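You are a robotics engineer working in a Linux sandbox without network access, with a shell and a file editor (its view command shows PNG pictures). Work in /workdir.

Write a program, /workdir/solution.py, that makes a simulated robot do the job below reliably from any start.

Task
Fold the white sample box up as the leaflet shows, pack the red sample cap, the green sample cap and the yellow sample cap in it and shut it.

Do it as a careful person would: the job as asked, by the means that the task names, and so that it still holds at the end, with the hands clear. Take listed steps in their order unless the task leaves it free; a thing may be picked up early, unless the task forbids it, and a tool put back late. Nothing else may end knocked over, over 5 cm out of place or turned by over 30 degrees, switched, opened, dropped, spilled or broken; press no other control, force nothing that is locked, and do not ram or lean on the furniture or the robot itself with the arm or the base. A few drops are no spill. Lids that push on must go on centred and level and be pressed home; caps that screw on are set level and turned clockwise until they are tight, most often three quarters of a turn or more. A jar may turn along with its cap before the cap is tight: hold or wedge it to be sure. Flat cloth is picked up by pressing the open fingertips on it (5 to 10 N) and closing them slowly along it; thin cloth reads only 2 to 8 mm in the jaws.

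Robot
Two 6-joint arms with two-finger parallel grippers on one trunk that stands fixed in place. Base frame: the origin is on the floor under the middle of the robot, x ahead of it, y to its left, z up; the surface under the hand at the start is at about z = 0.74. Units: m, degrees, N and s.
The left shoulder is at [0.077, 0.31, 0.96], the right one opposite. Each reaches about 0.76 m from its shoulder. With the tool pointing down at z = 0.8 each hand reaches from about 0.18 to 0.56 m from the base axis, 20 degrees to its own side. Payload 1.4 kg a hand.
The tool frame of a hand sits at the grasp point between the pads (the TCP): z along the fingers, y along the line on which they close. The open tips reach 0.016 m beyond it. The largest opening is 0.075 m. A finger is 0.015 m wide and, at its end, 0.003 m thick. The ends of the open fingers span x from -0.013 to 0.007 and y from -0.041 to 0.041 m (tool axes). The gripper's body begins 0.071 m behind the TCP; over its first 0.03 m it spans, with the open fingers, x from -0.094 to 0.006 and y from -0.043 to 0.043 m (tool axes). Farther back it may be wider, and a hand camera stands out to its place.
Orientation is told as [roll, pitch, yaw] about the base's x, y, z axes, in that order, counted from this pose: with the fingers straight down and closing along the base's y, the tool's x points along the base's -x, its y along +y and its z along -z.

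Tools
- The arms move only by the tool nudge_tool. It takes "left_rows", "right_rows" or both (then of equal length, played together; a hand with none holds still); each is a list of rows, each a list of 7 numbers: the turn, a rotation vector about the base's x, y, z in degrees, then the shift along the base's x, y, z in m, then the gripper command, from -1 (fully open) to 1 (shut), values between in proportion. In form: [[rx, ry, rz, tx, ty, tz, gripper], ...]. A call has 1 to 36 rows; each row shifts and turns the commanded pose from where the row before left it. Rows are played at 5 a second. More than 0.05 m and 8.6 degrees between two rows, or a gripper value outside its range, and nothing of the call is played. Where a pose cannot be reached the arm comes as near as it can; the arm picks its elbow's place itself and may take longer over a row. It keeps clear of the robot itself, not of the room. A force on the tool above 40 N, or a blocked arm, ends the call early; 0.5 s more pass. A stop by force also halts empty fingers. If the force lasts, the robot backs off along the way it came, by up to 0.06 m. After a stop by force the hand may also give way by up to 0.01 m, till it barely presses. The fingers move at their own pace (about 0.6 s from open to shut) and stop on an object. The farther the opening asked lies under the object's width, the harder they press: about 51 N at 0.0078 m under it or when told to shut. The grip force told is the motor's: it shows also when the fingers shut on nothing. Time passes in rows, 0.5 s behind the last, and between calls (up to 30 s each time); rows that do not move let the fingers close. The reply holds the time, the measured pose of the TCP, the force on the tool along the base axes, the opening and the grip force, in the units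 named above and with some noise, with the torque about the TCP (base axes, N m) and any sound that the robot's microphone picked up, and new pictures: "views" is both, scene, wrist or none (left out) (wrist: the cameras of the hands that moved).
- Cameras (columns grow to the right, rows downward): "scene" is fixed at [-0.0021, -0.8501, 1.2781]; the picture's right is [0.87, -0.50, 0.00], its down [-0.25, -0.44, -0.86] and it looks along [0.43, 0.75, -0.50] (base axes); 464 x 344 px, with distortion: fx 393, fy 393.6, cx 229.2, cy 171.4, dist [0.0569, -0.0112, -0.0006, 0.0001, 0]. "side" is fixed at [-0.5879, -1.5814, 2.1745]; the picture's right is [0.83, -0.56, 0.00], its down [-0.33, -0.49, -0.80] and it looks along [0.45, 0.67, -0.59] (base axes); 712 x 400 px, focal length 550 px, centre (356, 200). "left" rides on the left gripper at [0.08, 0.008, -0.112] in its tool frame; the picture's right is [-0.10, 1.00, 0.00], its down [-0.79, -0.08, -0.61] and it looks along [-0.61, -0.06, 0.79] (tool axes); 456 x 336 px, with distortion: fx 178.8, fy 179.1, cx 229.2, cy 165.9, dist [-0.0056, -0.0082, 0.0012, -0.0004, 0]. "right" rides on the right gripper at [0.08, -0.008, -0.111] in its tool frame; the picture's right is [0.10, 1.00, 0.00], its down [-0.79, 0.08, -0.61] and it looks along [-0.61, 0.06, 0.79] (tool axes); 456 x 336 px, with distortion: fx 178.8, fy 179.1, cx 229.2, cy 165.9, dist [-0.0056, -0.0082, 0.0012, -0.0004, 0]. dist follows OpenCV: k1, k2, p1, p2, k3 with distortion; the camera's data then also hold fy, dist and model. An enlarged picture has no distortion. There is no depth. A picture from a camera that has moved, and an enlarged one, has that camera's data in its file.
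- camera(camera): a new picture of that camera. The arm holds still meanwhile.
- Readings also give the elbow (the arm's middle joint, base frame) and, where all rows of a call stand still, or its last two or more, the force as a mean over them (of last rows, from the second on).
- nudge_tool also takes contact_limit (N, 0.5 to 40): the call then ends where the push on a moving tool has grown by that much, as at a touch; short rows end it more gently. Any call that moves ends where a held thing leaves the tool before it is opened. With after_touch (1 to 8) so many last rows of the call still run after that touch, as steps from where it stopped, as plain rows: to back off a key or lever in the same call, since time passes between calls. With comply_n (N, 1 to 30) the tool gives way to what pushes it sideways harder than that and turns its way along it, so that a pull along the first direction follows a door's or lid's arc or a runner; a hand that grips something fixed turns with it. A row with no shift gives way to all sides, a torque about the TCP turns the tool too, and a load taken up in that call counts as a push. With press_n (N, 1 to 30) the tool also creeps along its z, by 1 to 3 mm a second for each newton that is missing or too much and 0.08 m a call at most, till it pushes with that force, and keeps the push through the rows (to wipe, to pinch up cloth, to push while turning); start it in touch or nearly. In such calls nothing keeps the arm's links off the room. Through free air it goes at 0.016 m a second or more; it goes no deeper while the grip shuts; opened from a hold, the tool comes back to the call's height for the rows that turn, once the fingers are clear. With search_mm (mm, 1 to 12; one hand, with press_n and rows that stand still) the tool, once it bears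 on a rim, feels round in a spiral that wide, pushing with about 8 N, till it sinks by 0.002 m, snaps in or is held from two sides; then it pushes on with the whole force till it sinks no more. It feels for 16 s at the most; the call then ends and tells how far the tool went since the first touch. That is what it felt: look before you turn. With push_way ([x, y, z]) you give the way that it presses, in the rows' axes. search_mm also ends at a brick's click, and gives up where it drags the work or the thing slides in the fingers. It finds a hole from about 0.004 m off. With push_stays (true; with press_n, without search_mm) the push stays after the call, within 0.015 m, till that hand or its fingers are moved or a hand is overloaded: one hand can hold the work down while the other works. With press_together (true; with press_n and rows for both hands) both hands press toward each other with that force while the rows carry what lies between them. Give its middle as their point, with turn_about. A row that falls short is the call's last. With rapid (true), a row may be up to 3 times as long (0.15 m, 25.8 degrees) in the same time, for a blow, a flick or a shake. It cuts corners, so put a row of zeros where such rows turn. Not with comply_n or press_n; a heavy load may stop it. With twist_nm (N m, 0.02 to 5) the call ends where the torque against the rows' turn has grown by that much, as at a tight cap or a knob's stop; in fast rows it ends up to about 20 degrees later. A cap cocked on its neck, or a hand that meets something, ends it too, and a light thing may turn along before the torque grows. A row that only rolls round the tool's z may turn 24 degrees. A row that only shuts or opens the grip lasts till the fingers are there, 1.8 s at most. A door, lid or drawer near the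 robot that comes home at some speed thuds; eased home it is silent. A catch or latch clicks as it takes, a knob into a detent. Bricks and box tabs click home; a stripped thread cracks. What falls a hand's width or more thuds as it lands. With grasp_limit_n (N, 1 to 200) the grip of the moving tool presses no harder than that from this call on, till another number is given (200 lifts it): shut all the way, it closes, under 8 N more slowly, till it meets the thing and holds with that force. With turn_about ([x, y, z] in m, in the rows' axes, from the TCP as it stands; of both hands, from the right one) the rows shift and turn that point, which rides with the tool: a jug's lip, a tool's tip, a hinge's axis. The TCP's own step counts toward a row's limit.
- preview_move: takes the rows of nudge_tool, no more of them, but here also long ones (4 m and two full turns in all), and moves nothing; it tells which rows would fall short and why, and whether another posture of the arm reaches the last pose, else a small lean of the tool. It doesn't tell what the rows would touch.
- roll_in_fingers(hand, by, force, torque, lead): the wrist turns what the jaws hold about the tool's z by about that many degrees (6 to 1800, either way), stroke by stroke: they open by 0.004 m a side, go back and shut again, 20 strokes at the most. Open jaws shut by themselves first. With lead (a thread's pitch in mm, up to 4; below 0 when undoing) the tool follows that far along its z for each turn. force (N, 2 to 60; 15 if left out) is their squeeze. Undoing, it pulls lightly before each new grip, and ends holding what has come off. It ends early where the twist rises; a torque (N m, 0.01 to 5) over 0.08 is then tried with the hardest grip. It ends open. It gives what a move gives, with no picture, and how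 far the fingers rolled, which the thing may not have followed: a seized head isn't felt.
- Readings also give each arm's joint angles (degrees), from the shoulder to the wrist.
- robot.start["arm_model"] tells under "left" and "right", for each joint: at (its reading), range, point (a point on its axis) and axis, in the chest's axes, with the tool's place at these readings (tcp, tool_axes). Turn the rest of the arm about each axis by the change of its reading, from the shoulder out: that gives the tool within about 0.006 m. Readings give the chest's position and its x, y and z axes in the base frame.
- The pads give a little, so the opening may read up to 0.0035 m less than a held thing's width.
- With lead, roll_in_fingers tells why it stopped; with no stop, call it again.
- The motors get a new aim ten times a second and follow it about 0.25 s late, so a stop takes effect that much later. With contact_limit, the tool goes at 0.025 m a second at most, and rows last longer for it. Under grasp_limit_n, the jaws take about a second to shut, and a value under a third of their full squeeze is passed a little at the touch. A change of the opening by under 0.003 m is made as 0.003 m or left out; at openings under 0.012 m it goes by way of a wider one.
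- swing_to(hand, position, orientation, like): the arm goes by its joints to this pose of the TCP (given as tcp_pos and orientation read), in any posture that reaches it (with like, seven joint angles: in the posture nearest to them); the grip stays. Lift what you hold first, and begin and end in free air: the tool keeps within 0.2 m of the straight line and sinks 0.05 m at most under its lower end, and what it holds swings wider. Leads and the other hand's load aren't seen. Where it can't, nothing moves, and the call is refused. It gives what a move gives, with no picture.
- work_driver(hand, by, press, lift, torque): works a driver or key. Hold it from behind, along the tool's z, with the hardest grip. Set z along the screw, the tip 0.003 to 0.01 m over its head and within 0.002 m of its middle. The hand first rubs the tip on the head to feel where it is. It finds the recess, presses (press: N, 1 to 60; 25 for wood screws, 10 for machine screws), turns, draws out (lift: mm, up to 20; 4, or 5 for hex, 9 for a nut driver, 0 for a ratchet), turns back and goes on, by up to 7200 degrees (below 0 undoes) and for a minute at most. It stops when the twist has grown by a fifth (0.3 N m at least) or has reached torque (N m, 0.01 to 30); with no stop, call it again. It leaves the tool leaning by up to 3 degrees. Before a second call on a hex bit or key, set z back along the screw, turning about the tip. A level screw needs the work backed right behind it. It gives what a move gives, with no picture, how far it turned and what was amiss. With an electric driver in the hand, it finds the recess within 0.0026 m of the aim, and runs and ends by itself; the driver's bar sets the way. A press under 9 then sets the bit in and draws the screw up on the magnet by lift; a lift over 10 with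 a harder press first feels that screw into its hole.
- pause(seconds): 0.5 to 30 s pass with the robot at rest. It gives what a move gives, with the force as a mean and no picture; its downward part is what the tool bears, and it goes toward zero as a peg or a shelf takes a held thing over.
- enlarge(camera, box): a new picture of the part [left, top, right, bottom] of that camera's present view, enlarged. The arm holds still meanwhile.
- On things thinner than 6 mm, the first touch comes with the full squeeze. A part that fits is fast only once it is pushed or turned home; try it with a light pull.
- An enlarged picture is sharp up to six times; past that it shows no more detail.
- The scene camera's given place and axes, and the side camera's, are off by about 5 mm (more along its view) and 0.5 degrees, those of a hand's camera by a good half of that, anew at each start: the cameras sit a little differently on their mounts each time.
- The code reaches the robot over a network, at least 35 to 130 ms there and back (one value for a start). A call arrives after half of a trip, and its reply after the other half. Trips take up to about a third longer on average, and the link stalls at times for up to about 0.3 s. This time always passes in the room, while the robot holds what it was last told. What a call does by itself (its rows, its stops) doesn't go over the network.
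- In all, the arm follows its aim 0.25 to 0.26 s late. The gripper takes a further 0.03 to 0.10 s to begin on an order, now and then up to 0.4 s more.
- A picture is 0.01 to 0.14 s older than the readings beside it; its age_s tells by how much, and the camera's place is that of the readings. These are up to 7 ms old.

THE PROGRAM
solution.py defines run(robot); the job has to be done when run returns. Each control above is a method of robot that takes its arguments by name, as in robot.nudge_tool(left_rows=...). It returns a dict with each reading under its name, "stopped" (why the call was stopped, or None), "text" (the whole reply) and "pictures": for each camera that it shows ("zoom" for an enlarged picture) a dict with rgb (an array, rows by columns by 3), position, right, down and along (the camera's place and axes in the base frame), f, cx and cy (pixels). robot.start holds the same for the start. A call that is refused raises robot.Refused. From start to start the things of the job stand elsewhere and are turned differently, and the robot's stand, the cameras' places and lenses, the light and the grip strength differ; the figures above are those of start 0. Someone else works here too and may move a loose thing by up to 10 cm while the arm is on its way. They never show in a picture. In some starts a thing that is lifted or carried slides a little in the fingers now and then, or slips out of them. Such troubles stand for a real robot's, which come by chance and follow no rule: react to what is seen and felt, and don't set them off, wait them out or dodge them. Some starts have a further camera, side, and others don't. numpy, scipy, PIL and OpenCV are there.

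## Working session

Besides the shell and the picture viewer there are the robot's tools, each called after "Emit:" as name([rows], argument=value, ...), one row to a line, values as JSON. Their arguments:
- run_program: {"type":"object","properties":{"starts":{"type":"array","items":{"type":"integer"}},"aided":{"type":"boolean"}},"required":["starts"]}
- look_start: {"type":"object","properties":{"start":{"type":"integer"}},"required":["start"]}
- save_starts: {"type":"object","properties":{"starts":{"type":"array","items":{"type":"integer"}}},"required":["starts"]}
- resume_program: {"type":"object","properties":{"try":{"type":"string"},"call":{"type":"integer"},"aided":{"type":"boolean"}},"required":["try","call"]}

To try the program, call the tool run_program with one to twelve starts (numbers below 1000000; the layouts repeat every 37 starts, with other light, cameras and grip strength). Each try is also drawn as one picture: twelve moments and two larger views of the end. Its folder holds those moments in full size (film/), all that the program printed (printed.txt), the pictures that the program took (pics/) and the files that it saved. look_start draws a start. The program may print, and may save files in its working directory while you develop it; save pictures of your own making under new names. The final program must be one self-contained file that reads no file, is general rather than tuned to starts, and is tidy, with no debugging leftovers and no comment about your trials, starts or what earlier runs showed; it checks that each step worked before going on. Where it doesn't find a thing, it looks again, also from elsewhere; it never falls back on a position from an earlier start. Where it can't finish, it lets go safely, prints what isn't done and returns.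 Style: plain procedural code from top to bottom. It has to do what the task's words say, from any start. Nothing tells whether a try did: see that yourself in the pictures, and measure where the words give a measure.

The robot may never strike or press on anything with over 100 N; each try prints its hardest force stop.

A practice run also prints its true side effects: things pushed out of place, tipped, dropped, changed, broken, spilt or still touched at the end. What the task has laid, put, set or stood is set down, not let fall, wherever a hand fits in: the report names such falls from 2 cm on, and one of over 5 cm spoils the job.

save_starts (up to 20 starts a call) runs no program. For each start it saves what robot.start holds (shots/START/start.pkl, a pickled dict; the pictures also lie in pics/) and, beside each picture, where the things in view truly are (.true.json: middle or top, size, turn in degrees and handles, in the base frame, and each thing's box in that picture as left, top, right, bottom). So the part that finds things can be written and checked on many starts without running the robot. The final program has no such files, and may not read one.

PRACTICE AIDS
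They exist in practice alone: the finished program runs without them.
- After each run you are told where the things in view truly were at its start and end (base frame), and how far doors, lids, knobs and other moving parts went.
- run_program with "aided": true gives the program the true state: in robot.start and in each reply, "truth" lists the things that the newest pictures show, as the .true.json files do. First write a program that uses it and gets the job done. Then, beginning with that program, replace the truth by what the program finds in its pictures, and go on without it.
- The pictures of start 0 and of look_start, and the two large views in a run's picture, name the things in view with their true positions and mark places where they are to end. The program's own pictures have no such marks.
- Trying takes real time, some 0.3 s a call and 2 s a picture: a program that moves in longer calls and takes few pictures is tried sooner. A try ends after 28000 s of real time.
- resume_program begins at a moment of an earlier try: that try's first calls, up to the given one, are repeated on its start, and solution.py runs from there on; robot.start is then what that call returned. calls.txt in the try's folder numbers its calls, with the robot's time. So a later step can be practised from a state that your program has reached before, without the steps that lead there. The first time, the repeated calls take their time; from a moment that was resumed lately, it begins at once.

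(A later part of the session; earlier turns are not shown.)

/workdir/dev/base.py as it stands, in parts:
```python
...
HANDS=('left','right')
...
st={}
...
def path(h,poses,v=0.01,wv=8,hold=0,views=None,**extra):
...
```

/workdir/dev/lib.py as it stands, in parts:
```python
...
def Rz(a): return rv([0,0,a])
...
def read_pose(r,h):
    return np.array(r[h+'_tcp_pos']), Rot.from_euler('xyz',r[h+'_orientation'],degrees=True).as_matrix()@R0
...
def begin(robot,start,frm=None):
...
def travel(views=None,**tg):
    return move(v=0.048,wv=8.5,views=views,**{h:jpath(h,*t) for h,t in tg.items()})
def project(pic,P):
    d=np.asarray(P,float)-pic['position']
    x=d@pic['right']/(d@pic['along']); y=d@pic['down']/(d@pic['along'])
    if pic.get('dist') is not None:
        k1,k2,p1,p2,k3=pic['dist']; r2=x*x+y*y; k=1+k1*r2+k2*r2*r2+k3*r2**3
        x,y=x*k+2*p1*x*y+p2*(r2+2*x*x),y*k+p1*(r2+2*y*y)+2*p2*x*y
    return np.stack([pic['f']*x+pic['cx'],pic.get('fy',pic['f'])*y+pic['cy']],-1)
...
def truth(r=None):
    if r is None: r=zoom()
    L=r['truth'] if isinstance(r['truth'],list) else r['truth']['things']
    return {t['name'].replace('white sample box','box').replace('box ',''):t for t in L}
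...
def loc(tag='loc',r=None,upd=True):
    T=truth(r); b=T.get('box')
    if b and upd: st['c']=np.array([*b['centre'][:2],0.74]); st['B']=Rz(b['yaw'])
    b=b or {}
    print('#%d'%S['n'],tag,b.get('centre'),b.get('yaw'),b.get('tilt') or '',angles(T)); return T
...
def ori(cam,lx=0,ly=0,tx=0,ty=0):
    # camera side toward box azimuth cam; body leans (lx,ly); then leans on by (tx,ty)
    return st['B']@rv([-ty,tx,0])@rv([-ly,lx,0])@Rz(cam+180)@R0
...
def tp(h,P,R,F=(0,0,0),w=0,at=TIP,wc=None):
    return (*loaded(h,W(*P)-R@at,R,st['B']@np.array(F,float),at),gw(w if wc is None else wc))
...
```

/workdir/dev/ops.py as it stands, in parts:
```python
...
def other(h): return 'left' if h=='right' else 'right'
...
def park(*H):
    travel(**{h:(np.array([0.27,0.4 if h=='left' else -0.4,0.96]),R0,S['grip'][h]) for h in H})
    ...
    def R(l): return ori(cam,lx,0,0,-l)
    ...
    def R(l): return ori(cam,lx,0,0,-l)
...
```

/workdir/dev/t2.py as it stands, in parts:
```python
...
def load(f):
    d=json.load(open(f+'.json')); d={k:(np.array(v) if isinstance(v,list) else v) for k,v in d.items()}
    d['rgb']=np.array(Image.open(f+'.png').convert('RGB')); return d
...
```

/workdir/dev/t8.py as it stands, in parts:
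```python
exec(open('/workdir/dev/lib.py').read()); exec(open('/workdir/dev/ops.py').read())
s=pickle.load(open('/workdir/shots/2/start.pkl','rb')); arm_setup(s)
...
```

View /workdir/pics/m.png

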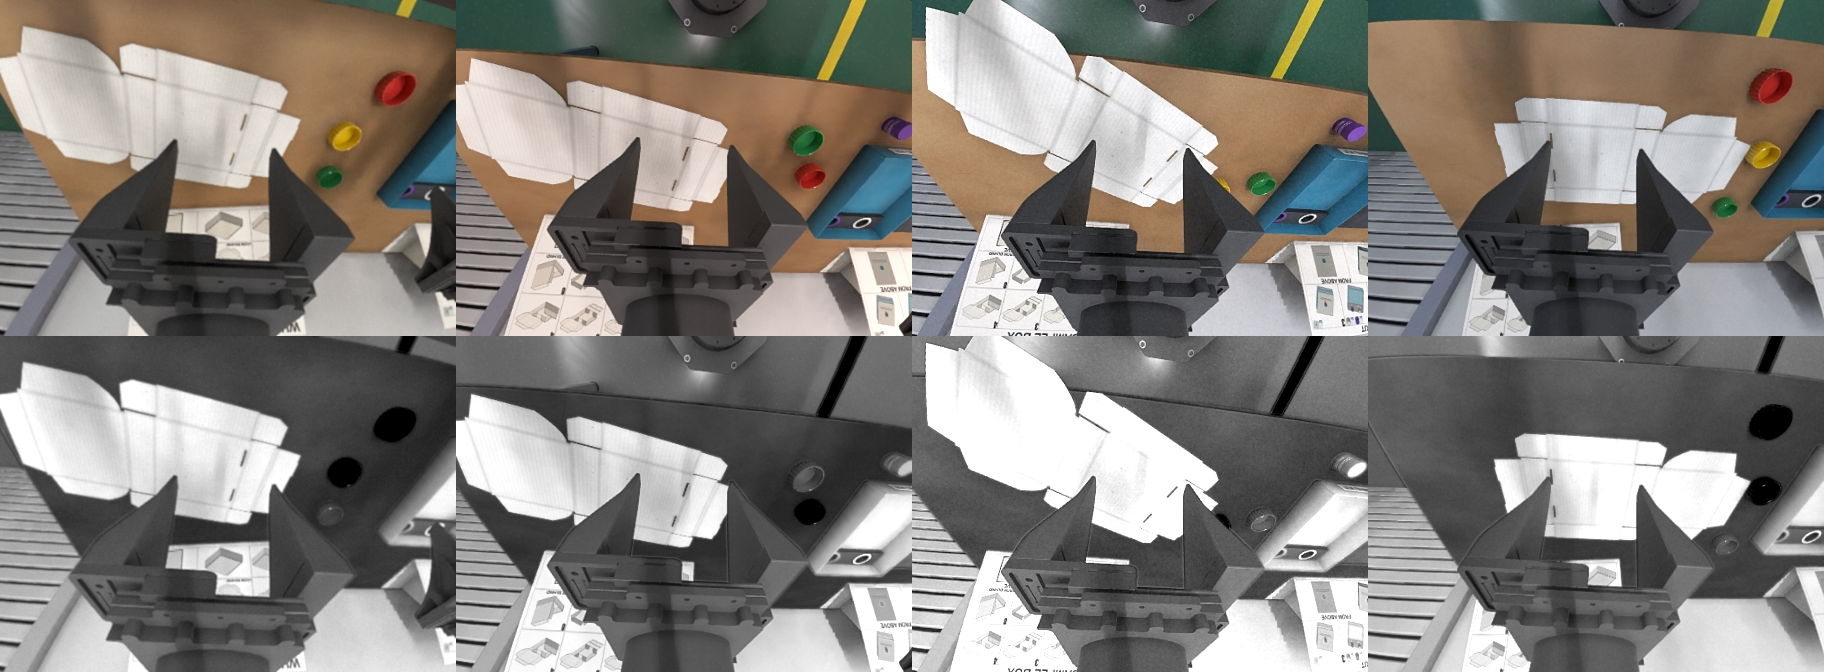

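```bash
cd /workdir; cat > dev/v0.py <<'EOF'
import numpy as np, cv2, pickle,sys
sys.path.insert(0,'dev')
from lib import *
from PIL import Image
out=[]
for s in (2,7,19,36,11,23):
    z=pickle.load(open('shots/%d/start.pkl'%s,'rb'))
    for h in ('right',):
        pic=z['pictures'][h]; p,R=read_pose(z,h); w=z[h+'_gripper_width']/2
        print(s,((pic['position']-p)@R*1000).round(1),(np.array([pic['right'],pic['down'],pic['along']])@R).round(3).tolist(),pic['f'],pic['cx'],pic['cy'],w)
        a=cv2.resize(pic['rgb'][110:270,50:400],None,fx=2.6,fy=2.6,interpolation=cv2.INTER_CUBIC)
        a=np.clip(a*1.5,0,255).astype(np.uint8)
        for sg in(1,-1):
            P=np.array([(6,0,16),(6,2.5,16),(-5,2.5,16),(6,0,-9),(6,6,-9),(6,0,-23),(6,11,-23),(6,0,-53),(6,24,-53),(-5,0,16),(-13,0,8),(-30,0,-11),(-45,0,-27)])/1000
            P=(P+[0,w,0])*[1,sg,1]
            for u in project(pic,p+P@R.T): cv2.circle(a,tuple(((u-[50,110]+.5)*2.6).astype(int)),2,(255,0,0),-1)
        out.append(a)
Image.fromarray(np.vstack([np.hstack(out[i:i+2]) for i in(0,2,4)])).save('pics/m.png')
EOF
python3 dev/v0.py
```

```text
2 [  79.7   -8.5 -111.5] [[0.098, 0.995, -0.002], [-0.787, 0.076, -0.613], [-0.61, 0.062, 0.79]] 178.8 229.2 165.9 0.03745
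7 [  80.6   -8.3 -112. ] [[0.097, 0.995, 0.002], [-0.788, 0.078, -0.611], [-0.608, 0.058, 0.792]] 178.8 229.2 165.9 0.0376
19 [  79.2   -8.4 -111.7] [[0.098, 0.995, 0.001], [-0.787, 0.078, -0.612], [-0.61, 0.059, 0.791]] 178.8 229.2 165.9 0.0375
36 [  79.8   -8.1 -111.9] [[0.097, 0.995, 0.0], [-0.787, 0.077, -0.612], [-0.609, 0.059, 0.791]] 178.8 229.2 165.9 0.0375
11 [  80.4   -8.  -112. ] [[0.095, 0.995, -0.002], [-0.788, 0.075, -0.612], [-0.609, 0.06, 0.791]] 178.8 229.2 165.9 0.0375
23 [  79.8   -7.2 -111.7] [[0.097, 0.995, 0.001], [-0.788, 0.078, -0.611], [-0.608, 0.059, 0.791]] 178.8 229.2 165.9 0.03745
```

View /workdir/pics/m.png

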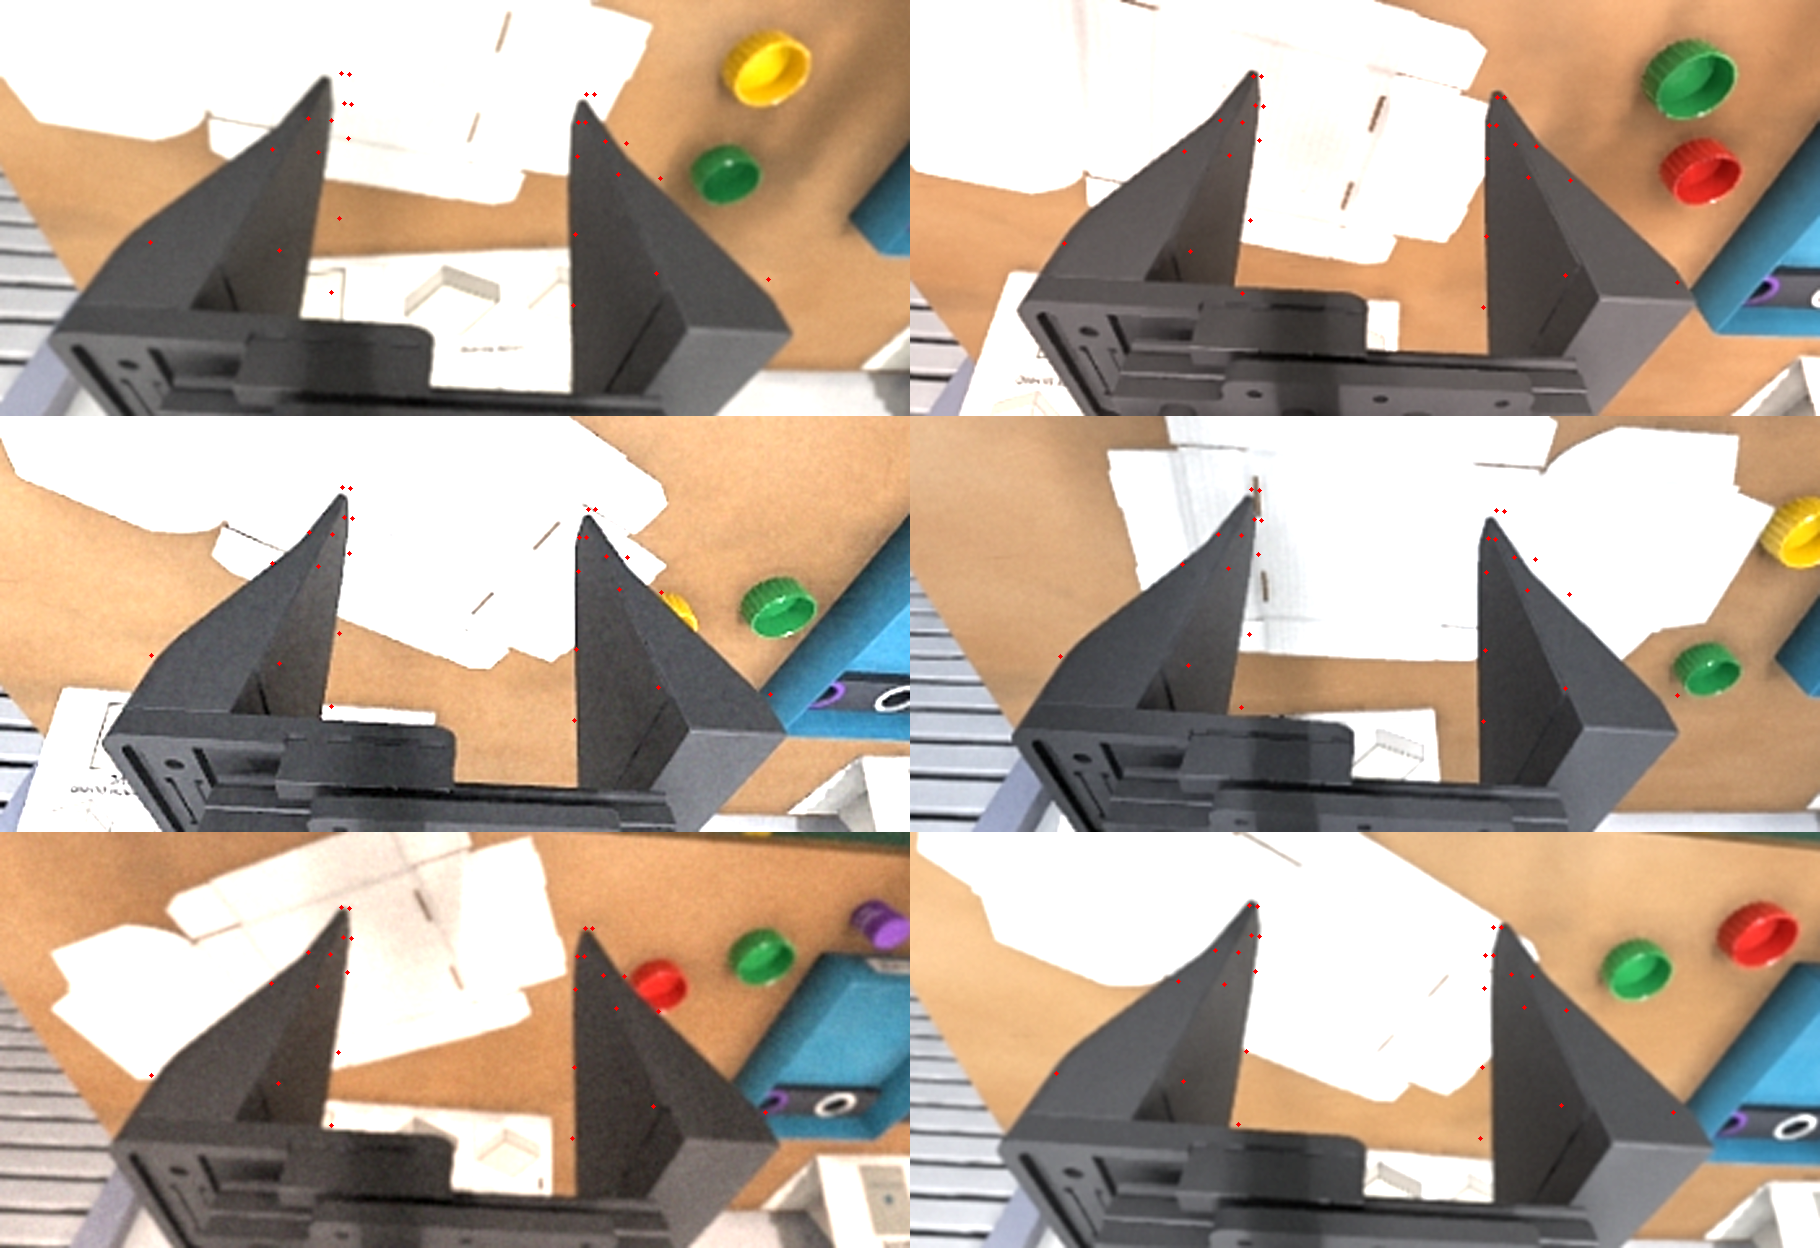

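```bash
cd /workdir; cat > dev/vis.py <<'EOF'
import numpy as np, cv2
from scipy.spatial.transform import Rotation
UP=np.array([0,0,1.])
def rot(v): return Rotation.from_rotvec(np.radians(np.asarray(v,float))).as_matrix()
def rotvec(R): return np.degrees(Rotation.from_matrix(R[:3,:3]).as_rotvec())
def frame(R=np.eye(3),p=(0,0,0)):
    T=np.eye(4); T[:3,:3]=R; T[:3,3]=p; return T
def apply(T,P): return np.asarray(P,float)@T[:3,:3].T+T[:3,3]
def twist(x): return frame(rot(x[3:6]),x[:3])
inv=np.linalg.inv
def unit(v): v=np.asarray(v,float); return v/np.maximum(np.linalg.norm(v,axis=-1,keepdims=True),1e-9)

def card_model():
    P={}
    def add(name,parent,pts,folds=()):
        P[name]=dict(parent=parent,pts=np.array(pts,float),folds=set(folds))
    add('base',None,[(-86.4,-91.6),(86.4,-91.6),(86.4,91.6),(-86.4,91.6)],(0,1,2,3))
    add('front','base',[(-87,-91.6),(87,-91.6),(87,-142.6),(-87,-142.6)],(0,2))
    add('top','front',[(-82.5,-142.6),(82.5,-142.6),(82.5,-149.6),(-82.5,-149.6)],(0,2))
    add('inner','top',[(-82,-149.6),(82,-149.6),(80.5,-197),(-80.5,-197)],(0,))
    add('back','base',[(-86.5,91.6),(86.5,91.6),(86.5,142.6),(-86.5,142.6)],(0,2))
    add('lid','back',[(-82,142.6),(82,142.6),(82,316),(-82,316)],(0,1,2,3))
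    add('flap','lid',[(-77,316),(77,316),(66,359),(-66,359)],(0,))
    for s,k in((1,'+'),(-1,'-')):
        m=lambda pts:[(s*x,y) for x,y in pts]
        add('side'+k,'base',m([(86.4,-88.2),(86.4,88.2),(138,88.2),(138,-88.2)]),(0,1,3))
        add('fear'+k,'side'+k,m([(89,-88.2),(136.5,-88.2),(136.5,-128),(126,-147),(89,-147)]),(0,))
        add('bear'+k,'side'+k,m([(89,88.2),(136.5,88.2),(136.5,128),(126,145.5),(89,145.5)]),(0,))
        add('wing'+k,'lid',m([(82,146),(82,309),(125.5,292),(125.5,196),(117,175),(102,158)]),(0,))
    for name,p in P.items():
        V=p['pts']; E=np.roll(V,-1,0)-V; N=unit(E[:,::-1]*[1,-1]); N*=np.sign(((V-V.mean(0))*N).sum(1))[:,None]
        p['N']=N; p['c']=(V*N).sum(1); p['axis']=np.cross([*-N[0],0],UP); S=[]
        edges=[(V[i],E[i],N[i],i in p['folds']) for i in range(len(V))]
        if name=='base':
            edges+=[(np.array([x,-84.5+2.2*t]),np.array([36,0]),np.array([0,-t]),2) for x in(-65.5,29.5) for t in(1,-1)]
        if name=='inner':
            edges[2:3]=[(np.array([a,y]),np.array([b-a,0]),N[2],0) for a,b,y in((-80.5,-64,-197),(-64,-30,-200),(-30,30,-197),(30,64,-200),(64,80.5,-197))]
        for v,e,n,kind in edges:
            k=max(1,int(np.linalg.norm(e)/5)); S+=[(*(v+e*(j+0.5)/k),*n,kind) for j in range(k)]
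        p['samples']=np.array(S)
    return P
CARD=card_model(); HINGES=list(CARD)[1:]
def panel_frames(ang):
    F={'base':np.eye(4)}
    for n in HINGES:
        p=CARD[n]; R=rot(p['axis']*ang[n]); o=np.array([*p['pts'][0],1.5]); F[n]=F[p['parent']]@frame(R,o-R@o)
    return F
def project(cam,Q):
    z=np.maximum(Q[...,2],1e-6); x=np.clip(Q[...,0]/z,-1.9,1.9); y=np.clip(Q[...,1]/z,-1.9,1.9); k1,k2,p1,p2,k3=cam['dist']; r=x*x+y*y; k=1+r*(k1+r*(k2+r*k3))
    return np.stack([cam['f']*(x*k+2*p1*x*y+p2*(r+2*x*x))+cam['cx'],cam['fy']*(y*k+p1*(r+2*y*y)+2*p2*x*y)+cam['cy']],-1)
def sample(img,U,fill=0):
    s=U.shape[:-1]; U=U.reshape(-1,2).astype(np.float32); n=len(U); U=np.vstack([U,np.zeros((-n%1000,2),np.float32)]).reshape(-1,1000,2)
    return cv2.remap(img,U,None,cv2.INTER_LINEAR,borderValue=(fill,)*4).reshape(-1,*img.shape[2:])[:n].reshape(s+img.shape[2:])
def first_hit(F,eye,P,skip,grow):
    best=np.full(len(P),np.inf)
    for j,(n,p) in enumerate(CARD.items()):
        Fi=inv(F[n]); e=apply(Fi,eye); D=apply(Fi,P)-e; t=(1.5-e[2])/np.where(np.abs(D[:,2])<1e-6,1e-6,D[:,2])
        ins=((e[:2]+t[:,None]*D[:,:2])@p['N'].T<p['c']+grow).all(1)&(t>0)&(skip!=j)
        best=np.where(ins,np.minimum(best,t),best)
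    return best
def outline(ang,eye,f):
    """Points on the rim of the white faces that the eye sees against the table or a cut edge."""
    F=panel_frames(ang); L=[]
    for j,(n,p) in enumerate(CARD.items()):
        S=p['samples']; e=apply(inv(F[n]),eye); sg=np.sign(e[2]-1.5); k=len(S)
        P=np.c_[S[:,:2],np.full(k,1.5+1.5*sg)]; N=np.c_[S[:,2:4],np.zeros(k)]; Tn=np.cross(N,UP); V=e-P; d=np.linalg.norm(V,axis=1)
        O=unit(np.cross(Tn,V)); O*=np.sign((O*N).sum(1))[:,None]
        L.append(np.c_[apply(F[n],P),O@F[n][:3,:3].T,P,np.full(k,j),S[:,4],-3*sg*O[:,2]*f/d,(O*N).sum(1),d/f])
    L=np.vstack(L); P,O,loc,j,kind,strip,face,mm=L[:,:3],L[:,3:6],L[:,6:9],*L[:,9:].T
    seen=first_hit(F,eye,P,j,1.0)>1-2.5/(mm*f)
    free=np.isinf(first_hit(F,eye,P+O*3*mm[:,None],j,0.5))
    ok=seen&(face*45/mm>3)&np.where(kind==1,free,free|(strip>1.2)|(kind==2))
    return dict(P=P[ok],O=O[ok],loc=loc[ok],j=j[ok].astype(int),kind=kind[ok],free=free[ok],mm=mm[ok])
def prepare(pic):
    a=cv2.GaussianBlur(pic['rgb'].astype(np.float32),(0,0),0.6); R,G,B=a[...,0],a[...,1],a[...,2]
    warm=(R-B)/(R+B+20)
    brown=(warm>0.2)&(warm<0.6)&(np.abs(G-(R+B)/2)<0.2*(R-B))
    ratio=np.median(B[brown]/R[brown]) if brown.sum()>500 else 0.45
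    white=B-ratio*R
    neutral=(warm<0.16)&(warm>-0.12)&(np.abs(G-(R+B)/2)<0.08*G+4)
    return dict(pic,white=white,warm=warm,red=R,grey=a.mean(2),brown=brown,neutral=neutral)
def peaks(prof,t):
    i=np.clip(prof.argmax(1),1,len(t)-2); k=np.arange(len(prof)); a,b,c=prof[k,i-1],prof[k,i],prof[k,i+1]
    return t[i]+np.clip(0.5*(a-c)/np.minimum(a-2*b+c,-1e-6),-1,1)*(t[1]-t[0]),i
FING=np.array([(-7,0,14),(-13,0,8),(-30,0,-11),(-38,0,-19.5),(6,2.6,14),(6,3.2,8),(6,4.4,0),(6,6,-9),(6,8.3,-16),(6,11,-23),(6,14,-30)],float)
EOF
cat > dev/v1.py <<'EOF'
import sys,pickle; sys.path.insert(0,'dev')
from vis import *
from lib import read_pose
from scipy.optimize import least_squares
# learn the finger outline
def load(s,h):
    z=pickle.load(open('shots/%d/start.pkl'%s,'rb')); pic=z['pictures'][h]; p,R=read_pose(z,h)
    C=frame(np.array([pic['right'],pic['down'],pic['along']]).T,pic['position']*1000)
    return prepare(pic),inv(frame(R,p*1000))@C,z[h+'_gripper_width']*500
D=[load(s,h) for s in range(37) for h in('left','right')]
M=[np.mean([d[1] for d in D[i::2]],0) for i in(0,1)]; print(M[0].round(4),M[1].round(4))
zs=np.array([14,11,8,4,0,-4,-8,-12,-16,-20,-24,-28.])
P=np.vstack([np.c_[np.interp(-zs[:10],[-16,-8,11,27],[-5,-13,-30,-45]),np.zeros(10),zs[:10]],np.c_[np.full(12,6),np.interp(-zs,[-16,-8,9,23,53],[2.5,3.2,6,11,24]),zs],[(6,1.2,16)]])
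Tn=np.vstack([np.tile([.68,0,.73],(10,1)),np.tile([0,-.25,.97],(12,1)),[(0,1,0)]]); Out=np.vstack([np.tile([0,-1,0],(10,1)),np.tile([0,1,0],(12,1)),[(0,0,1)]])
for rnd in range(4):
    RES=[];X=[]
    for k,(im,_,w) in enumerate(D):
        Mn=M[k%2]; x=np.zeros(6); sgn=np.r_[np.ones(len(P)),-np.ones(len(P))]; mir=np.c_[np.ones(len(sgn)),sgn,np.ones(len(sgn))]
        Q=(np.vstack([P,P])+[0,w,0])*mir; T2=np.vstack([Tn,Tn])*mir; O2=np.vstack([Out,Out])*mir
        pr=lambda x,Q:project(im,apply(inv(Mn@twist(x)),Q))
        for rng in(9,6,3,2.5):
            U=pr(x,Q); t2=unit(pr(x,Q+T2)-U); n=t2[:,::-1]*[1,-1]; n*=np.sign(((pr(x,Q+O2)-U)*n).sum(1))[:,None]
            t=np.arange(-rng,rng+.1,.5); G=U[:,None]+t[None,:,None]*n[:,None]
            a,b=sample(im['red'],G+n[:,None]*.8),sample(im['red'],G-n[:,None]*.8); ins=sample(im['red'],G-n[:,None]*2)
            prof=(a-b)*(ins<110); off,i=peaks(prof,t); wgt=np.clip(prof[np.arange(len(i)),i]/25,0,1)**2
            tgt=U+off[:,None]*n
            r=least_squares(lambda x:np.r_[wgt*((pr(x,Q)-tgt)*n).sum(1)/.4,x[:3]/3,x[3:]/.3],x,loss='cauchy',f_scale=2 if rng<5 else 6); x=r.x
        sc=((pr(x,Q+O2)-pr(x,Q))*n).sum(1); e=((tgt-pr(x,Q))*n).sum(1)/sc; e[wgt<.8]=np.nan; RES.append(e.reshape(2,-1)); X.append(x)
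    RES=np.array(RES); X=np.array(X); m=np.nanmedian(RES.reshape(-1,len(P)),0)
    print('mean x',X[0::2].mean(0).round(2),X[1::2].mean(0).round(2),'sd',X.std(0).round(2),'res',np.nanmedian(np.abs(RES-m)).round(2))
    P=P+m[:,None]*Out
print(P.round(1).tolist()); print(np.nanmedian(RES[0::2],0).round(1)); print(X[[4,5,14,15]].round(1))
EOF
python3 dev/v1.py
```

```text
[[  -0.0973   -0.787    -0.6092   80.2604]
 [   0.9953   -0.0771   -0.0594    7.7863]
 [  -0.0002   -0.6121    0.7908 -112.619 ]
 [   0.        0.        0.        1.    ]] [[   0.0975   -0.787    -0.6091   79.8273]
 [   0.9952    0.077     0.0599   -7.8206]
 [  -0.0002   -0.6121    0.7908 -111.7932]
 [   0.        0.        0.        1.    ]]
mean x [ 0.68 -0.25  3.31  0.36  0.   -0.33] [0.37 2.44 3.21 1.14 0.1  0.06] sd [1.43 4.09 3.92 1.4  0.1  0.83] res 0.07
mean x [ 0.84  0.1   3.23  0.44  0.   -0.04] [0.42 1.77 3.28 0.85 0.09 0.06] sd [1.42 1.74 3.76 0.37 0.1  0.16] res 0.06
mean x [ 0.8  -0.25  3.28  0.29  0.02 -0.02] [0.43 1.12 3.35 0.57 0.08 0.05] sd [1.42 1.64 3.73 0.27 0.09 0.15] res 0.06
mean x [ 0.76 -0.49  3.29  0.18  0.04 -0.  ] [0.43 0.66 3.4  0.37 0.08 0.04] sd [1.41 1.59 3.73 0.2  0.09 0.15] res 0.06
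[[-7.0, -0.5, 14.0], [-10.0, -0.4, 11.0], [-13.0, -0.4, 8.0], [-16.6, -0.4, 4.0], [-20.2, -0.2, 0.0], [-23.7, -0.0, -4.0], [-27.3, 0.2, -8.0], [-30.9, 0.4, -12.0], [-34.7, 0.7, -16.0], [-38.4, 0.9, -20.0], [6.0, 2.1, 14.0], [6.0, 2.7, 11.0], [6.0, 3.2, 8.0], [6.0, 3.9, 4.0], [6.0, 4.6, 0.0], [6.0, 5.3, -4.0], [6.0, 5.9, -8.0], [6.0, 6.9, -12.0], [6.0, 8.5, -16.0], [6.0, 10.2, -20.0], [6.0, 11.8, -24.0], [6.0, 13.4, -28.0], [6.0, 1.2, 15.3]]
[[ 0.   0.   0.1  0.1  0.1  0.1  0.   0.  -0.   0.   0.   0.1  0.1  0.1  0.   0.1  0.1  0.1  0.   0.1  0.1  0.1 -0.2]
 [ 0.   0.1  0.  -0.   0.  -0.  -0.  -0.1 -0.1 -0.1 -0.1 -0.1 -0.1 -0.1 -0.1 -0.1 -0.1  0.   0.   0.   0.1  0.  -0.2]]
[[ 0.6 -1.   7.   0.4 -0.1 -0.2]
 [ 3.5  0.   8.7  0.8  0.1 -0.1]
 [ 0.5 -1.4  0.6  0.2  0.   0.2]
 [-0.1  2.3  0.6  0.3  0.2  0.3]]
```

```bash
cd /workdir; python3 - <<'EOF'
s=open('dev/v1.py').read()
s=s.replace("for rnd in range(4):","xm=np.zeros(6)\nfor rnd in range(6):").replace("        sc=((pr","        X.append(x); x=x-xm\n        sc=((pr").replace("; X.append(x)\n","\n")
s=s.replace("    P=P+m[:,None]*Out","    P=P+m[:,None]*Out; xm=X.mean(0)*[0,1,1,1,0,0]*(rnd%2==0)")
s=s.replace("D=[load","D=[load").replace("M=[np.mean([d[1] for d in D[i::2]],0) for i in(0,1)]; print(M[0].round(4),M[1].round(4))","M=[np.mean([d[1] for d in D[i::2]],0) for i in(0,1)]")
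open('dev/v1.py','w').write(s)
EOF
python3 dev/v1.py; python3 - <<'EOF'
import pickle,sys,numpy as np
sys.path.insert(0,'/workdir/dev')
from lib import *
H=pickle.load(open('/workdir/runs/071_start2/hist.pkl','rb'))
import json,glob
for f in sorted(glob.glob('/workdir/runs/071_start2/pics/*left.json'))[-3:]: print(open(f).read()[:600].replace('\n','').replace('  ',''))
print({k:v for k,v in H[445]['r'].items()})
EOF
```

```text
mean x [ 0.68 -0.25  3.31  0.36  0.   -0.33] [0.37 2.44 3.21 1.14 0.1  0.06] sd [1.43 4.09 3.92 1.4  0.1  0.83] res 0.07
mean x [ 0.84  0.1   3.23  0.44  0.   -0.04] [0.42 1.77 3.28 0.85 0.09 0.06] sd [1.42 1.74 3.76 0.37 0.1  0.16] res 0.08
mean x [ 0.63 -0.34 -0.09 -0.05  0.09  0.05] [ 0.47  0.32 -0.08 -0.07  0.06  0.03] sd [1.44 1.55 3.78 0.11 0.09 0.14] res 0.07
mean x [ 0.63 -0.31 -0.09 -0.03  0.09  0.05] [ 0.45  0.4  -0.09 -0.04  0.07  0.02] sd [1.44 1.56 3.79 0.11 0.08 0.15] res 0.07
mean x [ 0.65 -0.35  0.03  0.    0.08  0.04] [0.44 0.45 0.02 0.04 0.07 0.03] sd [1.44 1.57 3.79 0.11 0.08 0.14] res 0.06
mean x [ 0.65 -0.36  0.03 -0.    0.08  0.04] [0.44 0.43 0.03 0.03 0.07 0.03] sd [1.44 1.57 3.79 0.11 0.08 0.14] res 0.06
[[-7.0, 0.3, 14.0], [-10.0, 0.4, 11.0], [-13.0, 0.5, 8.0], [-16.6, 0.5, 4.0], [-20.2, 0.6, 0.0], [-23.7, 0.8, -4.0], [-27.3, 1.0, -8.0], [-30.9, 1.2, -12.0], [-34.7, 1.5, -16.0], [-38.4, 1.8, -20.0], [6.0, 2.8, 14.0], [6.0, 3.5, 11.0], [6.0, 4.0, 8.0], [6.0, 4.7, 4.0], [6.0, 5.4, 0.0], [6.0, 6.1, -4.0], [6.0, 6.8, -8.0], [6.0, 7.7, -12.0], [6.0, 9.3, -16.0], [6.0, 11.0, -20.0], [6.0, 12.6, -24.0], [6.0, 14.3, -28.0], [6.0, 1.2, 14.9]]
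[[-0.   0.   0.1  0.   0.1  0.1  0.1  0.   0.   0.   0.   0.2  0.1  0.2  0.1  0.1  0.1  0.   0.   0.   0.  -0.  -0.2]
 [ 0.   0.   0.  -0.  -0.  -0.  -0.  -0.1 -0.1 -0.1 -0.  -0.  -0.1 -0.  -0.  -0.1 -0.1 -0.  -0.1 -0.  -0.  -0.  -0.1]]
[[ 0.4 -1.2  3.7  0.1  0.  -0.1]
 [ 3.6 -0.6  5.5  0.3  0.1 -0.1]
 [ 0.3 -1.4 -2.8  0.   0.1  0.3]
 [-0.2  2.2 -2.7  0.   0.2  0.2]]
{"position": [0.3085, 0.1313, 0.9114], "right": [0.0678, 0.9938, -0.0877], "down": [0.6872, 0.0173, 0.7262], "along": [0.7232, -0.1096, -0.6818], "f": 178.8, "cx": 229.2, "cy": 165.9, "fy": 179.1, "dist": [-0.0056, -0.0082, 0.0012, -0.0004, 0], "model": "radial", "age_s": 0.125}
{"position": [0.3057, 0.1334, 0.9188], "right": [0.0672, 0.9946, -0.0792], "down": [0.6996, 0.0096, 0.7145], "along": [0.7114, -0.1035, -0.6952], "f": 178.8, "cx": 229.2, "cy": 165.9, "fy": 179.1, "dist": [-0.0056, -0.0082, 0.0012, -0.0004, 0], "model": "radial", "age_s": 0.098}
{"position": [0.3095, 0.0991, 0.9991], "right": [0.0668, 0.9948, -0.0775], "down": [0.6974, 0.009, 0.7167], "along": [0.7136, -0.1019, -0.6931], "f": 178.8, "cx": 229.2, "cy": 165.9, "fy": 179.1, "dist": [-0.0056, -0.0082, 0.0012, -0.0004, 0], "model": "radial", "age_s": 0.121}
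{'stopped': None, 'clock': 673.6, 'left_tcp_pos': [0.405, 0.1166, 0.8122], 'left_orientation': [-6.3, -8.5, 2.6], 'left_contact_force': [0.1, -1.0, 10.1], 'left_ft_torque': [0.23, 0.08, 0.02], 'left_gripper_width': 0.0598, 'left_grasp_force': 0.0, 'left_joint angles': [24.3, 33.6, 0.0, 99.8, 36.1, 88.3, 26.7], 'left_elbow': [0.2111, 0.231, 1.18], 'right_tcp_pos': [0.4154, -0.0561, 0.7993], 'right_orientation': [26.7, -0.4, 2.2], 'right_contact_force': [-0.4, 0.6, 0.0], 'right_ft_torque': [-0.01, 0.02, 0.0], 'right_gripper_width': 0.0, 'right_grasp_force': 35.8, 'right_joint angles': [23.1, 44.5, 0.0, 89.6, 35.4, 65.3, 23.0], 'right_elbow': [0.2491, -0.22, 1.1479], "left joints allow a turn about the tool's z of": [150.0, -90.0], "right joints allow a turn about the tool's z of": [90.0, -140.0], 'chest position': [-0.0, 0.0001, 0.9601], 'chest axes': [[1.0, 0.0, 0.0001], [0.0, 1.0, 0.0001], [-0.0001, -0.0001, 1.0]]}
```

```bash
cd /workdir; cat >> dev/vis.py <<'EOF'
def fit_card(im,C0,cov,ang0,sig,block=None,rounds=7,dbg=None):
    """Refine the camera's pose in the box frame and the hinge angles on the card's edges."""
    free=[n for n in HINGES if sig.get(n,0)>0]; n=6+len(free); x=np.zeros(n); names=list(CARD)
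    Pr=np.zeros((n,n)); Pr[:6,:6]=inv(cov); Pr[6:,6:]=np.diag([sig[k]**-2. for k in free]); S=inv(Pr)
    carried=np.zeros((len(CARD),len(free)))
    for j,k in enumerate(names):
        while k!='base':
            if k in free: carried[j,free.index(k)]=1
            k=CARD[k]['parent']
    for it in range(rounds):
        C=frame(rot(x[3:6])@C0[:3,:3],C0[:3,3]+x[:3]); ang=dict(ang0,**{k:ang0[k]+x[6+i] for i,k in enumerate(free)})
        R,c=C[:3,:3],C[:3,3]; o=outline(ang,c,im['f']); F=panel_frames(ang); Q=(o['P']-c)@R; U=project(im,Q)
        ok=(Q[:,2]>20)&(sample(block if block is not None else np.zeros_like(im['red']),U,1)<0.01)&(np.abs(Q[:,:2]).max(1)<1.6*Q[:,2])
        if ok.sum()<8: return None
        o={k:v[ok] for k,v in o.items()}; Q,U=Q[ok],U[ok]
        Jp=np.stack([(project(im,Q+0.01*R[i])-U)/0.01 for i in range(3)],-1)
        tang=np.einsum('nij,nj->ni',Jp,np.cross(o['O'],unit(o['P']-c))); nrm=unit(tang[:,::-1]*[1,-1]); nrm*=np.sign(np.einsum('ni,nij,nj->n',nrm,Jp,o['O']))[:,None]
        g=np.einsum('ni,nij->nj',nrm,Jp); J=np.zeros((len(U),n)); J[:,:3]=-g; J[:,3:6]=np.radians(np.cross(g,o['P']-c))
        for i,k in enumerate(free):
            a=F[k][:3,:3]@CARD[k]['axis']; J[:,6+i]=np.radians((np.cross(a,o['P']-apply(F[k],[*CARD[k]['pts'][0],1.5]))*g).sum(1))*carried[o['j'],i]
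        spread=np.clip(np.sqrt(np.einsum('ni,ij,nj->n',J,S,J)),1.2,9); reach=np.ceil(2.5*spread.max())
        t=np.arange(-reach-2,reach+2.5); G=U[:,None]+t[None,:,None]*nrm[:,None]
        Wh,Wa,Bl=sample(im['white'],G),sample(im['warm'],G),sample(block,G,1) if block is not None else 0*G[...,0]
        drop=(Wh[:,1:-3]-Wh[:,3:-1])/(np.maximum(Wh[:,:-4],Wh[:,1:-3]).clip(0)+25)
        tint=np.maximum(Wa[:,3:-1],Wa[:,4:])-np.minimum(Wa[:,:-4],Wa[:,1:-3])
        good=np.clip(tint/0.08,(o['kind']==2)[:,None],1)*(np.minimum(Wa[:,:-4],Wa[:,1:-3])<0.17)*(Bl[:,2:-2]<0.01)
        prof=np.minimum(drop*good,0.25)*np.exp(-0.5*(t[2:-2]/(1.6*spread[:,None]))**2)*(np.abs(t[2:-2])<=2.5*spread[:,None]+0.5)
        top=np.zeros_like(drop,bool); top[:,1:-1]=(drop[:,1:-1]>=drop[:,:-2])&(drop[:,1:-1]>drop[:,2:]); i=(prof*top).argmax(1); k=np.arange(len(U))
        found=(prof*top)[k,i]>0.03; i=np.clip(i,1,drop.shape[1]-2); D=Wh[:,1:-3]-Wh[:,3:-1]; a,b,e=D[k,i-1],D[k,i],D[k,i+1]
        r=t[2:-2][i]+np.clip(0.5*(a-e)/np.minimum(a-2*b+e,-1e-6),-1,1)
        noise=np.hypot(0.6,np.where(o['kind']==1,1.0,0.5)/o['mm']); w0=found*np.clip((drop*good)[k,i]/0.2,0,1)/noise**2/6; d=np.zeros(n)
        for scale in(1,0.7,0.5,0.35,0.35):
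            w=w0/(1+((r-J@d)/np.maximum(scale*spread,1.5*noise))**2)**2; H=J.T@(J*w[:,None]); d=np.linalg.solve(H+Pr,J.T@(w*r)-Pr@x)
        x=x+d; post=inv(H+Pr); S=0.25*S+post
        if it>=3 and np.abs(J@d).max()<0.3 and spread.max()<2.5: break
    hit=found&(np.abs(r-J@d)<2.2*noise)
    if dbg is not None: dbg.update(U=U+(J@d)[:,None]*nrm,hit=hit,obs=U+r[:,None]*nrm,found=found,r=r-J@d,o=o,it=it)
    sd=np.sqrt(np.diag(post))
    return dict(C=frame(rot(x[3:6])@C0[:3,:3],C0[:3,3]+x[:3]),cov=post[:6,:6],ang=dict(ang0,**{k:ang0[k]+x[6+i] for i,k in enumerate(free)}),sd=dict(zip(free,sd[6:])),
                hits=int(hit.sum()),share=hit.mean(),panel={k:(int(hit[o['j']==j].sum()),int((o['j']==j).sum())) for j,k in enumerate(names)})
def finger_parts(w):
    tip=[(7,0,16),(-6,0,16),(7,3,16),(-6,3,16)]; mid=[(7,0,-12),(7,8,-12),(-32,0,-12),(-32,8,-12)]; root=[(7,0,-64),(7,29,-64),(-96,0,-55),(-96,12,-55)]
    return [(np.array(p,float)+[0,w/2,0])*[1,s,1] for p in(tip+mid,mid+root) for s in(1,-1)]+[np.array([(x,y,z) for x in(8,-96) for y in(-46,46) for z in(-60,-150)],float)]
def own_mask(im,mount,w):
    m=np.zeros(im['red'].shape,np.uint8)
    for P in finger_parts(w): cv2.fillConvexPoly(m,cv2.convexHull(project(im,apply(inv(mount),P)).round().astype(np.int32)),1)
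    return cv2.dilate(m,np.ones((5,5),np.uint8)).astype(np.float32)
def fit_mount(im,M,w):
    """The camera's true place on the hand, from the outline of the open fingers."""
    zi=np.arange(14,-21,-3.); zo=np.arange(14,-29,-3.)
    P=np.vstack([np.c_[np.interp(-zi,[-14,-8,20],[-7,-13,-38.4]),np.interp(-zi,[-14,0,20],[0.3,0.6,1.8]),zi],np.c_[6+0*zo,np.interp(-zo,[-14,-8,11,28],[2.8,4,7.3,14.3]),zo],[(6,1.2,14.9)]])+[0,w/2,0]
    T=np.array([(.68,0,.73)]*len(zi)+[(0,-.25,.97)]*len(zo)+[(0,1,0)]); O=np.array([(0,-1,0)]*len(zi)+[(0,1,0)]*len(zo)+[(0,0,1)])
    P,T,O=[np.vstack([A,A*[1,-1,1]]) for A in(P,T,O)]; x=np.zeros(3)
    see=lambda x,P:project(im,apply(inv(M),P)-x)
    for reach in(10,7,4,3,3):
        U=see(x,P); n=unit((see(x,P+T)-U)[:,::-1]*[1,-1]); n*=np.sign(((see(x,P+O)-U)*n).sum(1))[:,None]
        t=np.arange(-reach,reach+.1,.5); G=U[:,None]+t[None,:,None]*n[:,None]; at=lambda d:sample(im['red'],G+d*n[:,None])
        prof=(at(.8)-at(-.8))*(at(-2)<115); r,i=peaks(prof,t); w0=np.clip(prof[np.arange(len(i)),i]/25,0,1)**2
        J=np.stack([((see(x+e,P)-U)*n).sum(1) for e in np.eye(3)],1); d=np.zeros(3)
        for scale in(0.5,0.3,0.2,0.15):
            k=w0/(1+((r-J@d)/(scale*reach))**2); d=np.linalg.solve(J.T@(J*k[:,None])+np.eye(3)*0.01,J.T@(k*r)-0.01*x)
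        x=x+d
    return M@frame(p=x),(np.abs(r-J@d)<0.7).mean()
def overlay(im,dbg,sc=2):
    a=cv2.resize(im['rgb'],None,fx=sc,fy=sc,interpolation=cv2.INTER_CUBIC)
    for u,h in zip(dbg['U'],dbg['hit']): cv2.circle(a,tuple(((u+.5)*sc-.5).round().astype(int)),1,(0,200,0) if h else (255,0,0),-1)
    return a
EOF
cat > dev/e15.py <<'EOF'
def run(robot):
    begin(robot,0); st['lax']=1; T=truth(robot.start); b=T['box']; c=np.array([*b['centre'][:2],0.74]); out=[]
    st['c']=np.array([0.40,-0.12,0.74]); st['B']=Rz(180)
    def snap(h,r): out.append((h,{k:v for k,v in r.items() if k not in('pictures','text','truth')},r['pictures'][h]))
    for h in HANDS: snap(h,robot.start)
    PO={'right':[((110,45,50),(90,0,8)),((-110,45,50),(90,0,8)),((-140,45,40),(90,0,20,-5,0)),((45,-170,50),(0,)),((110,110,45),(295,0,20)),((-110,110,45),(295,0,20)),((0,30,40),(0,0,20)),((0,200,50),(0,0,0,0,8)),((0,220,45),(0,0,0,0,45)),((0,60,90),(0,0,0,0,25)),((0,0,150),(0,)),((110,45,50),(90,0,8)),((0,-100,120),(45,10,10)),((110,45,50),(90,0,8))],
        'left':[((5,-45,40),(0,14,-20)),((-110,-110,45),(55,18,-25)),((110,-110,45),(45,0,-20)),((0,-200,50),(0,10,0,0,-12)),((0,-170,60),(0,15,0,0,-45)),((0,-80,85),(0,15,0,0,-60)),((0,-80,50),(0,15,0,0,0)),((5,30,40),(0,10,-22)),((0,-200,80),(90,0,0,0,-43)),((0,-150,150),(0,)),((5,-45,40),(0,14,-20))]}
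    for h in('right','left'):
        park(other(h))
        for P,o in PO[h]: snap(h,travel(views='wrist',**{h:tp(h,P,ori(*o),w=60)}))
    pickle.dump((b,S['arm'],out),open('data.pkl','wb'))
EOF
cat dev/lib.py dev/ops.py dev/e15.py > solution.py
```

```text
(no output)
```

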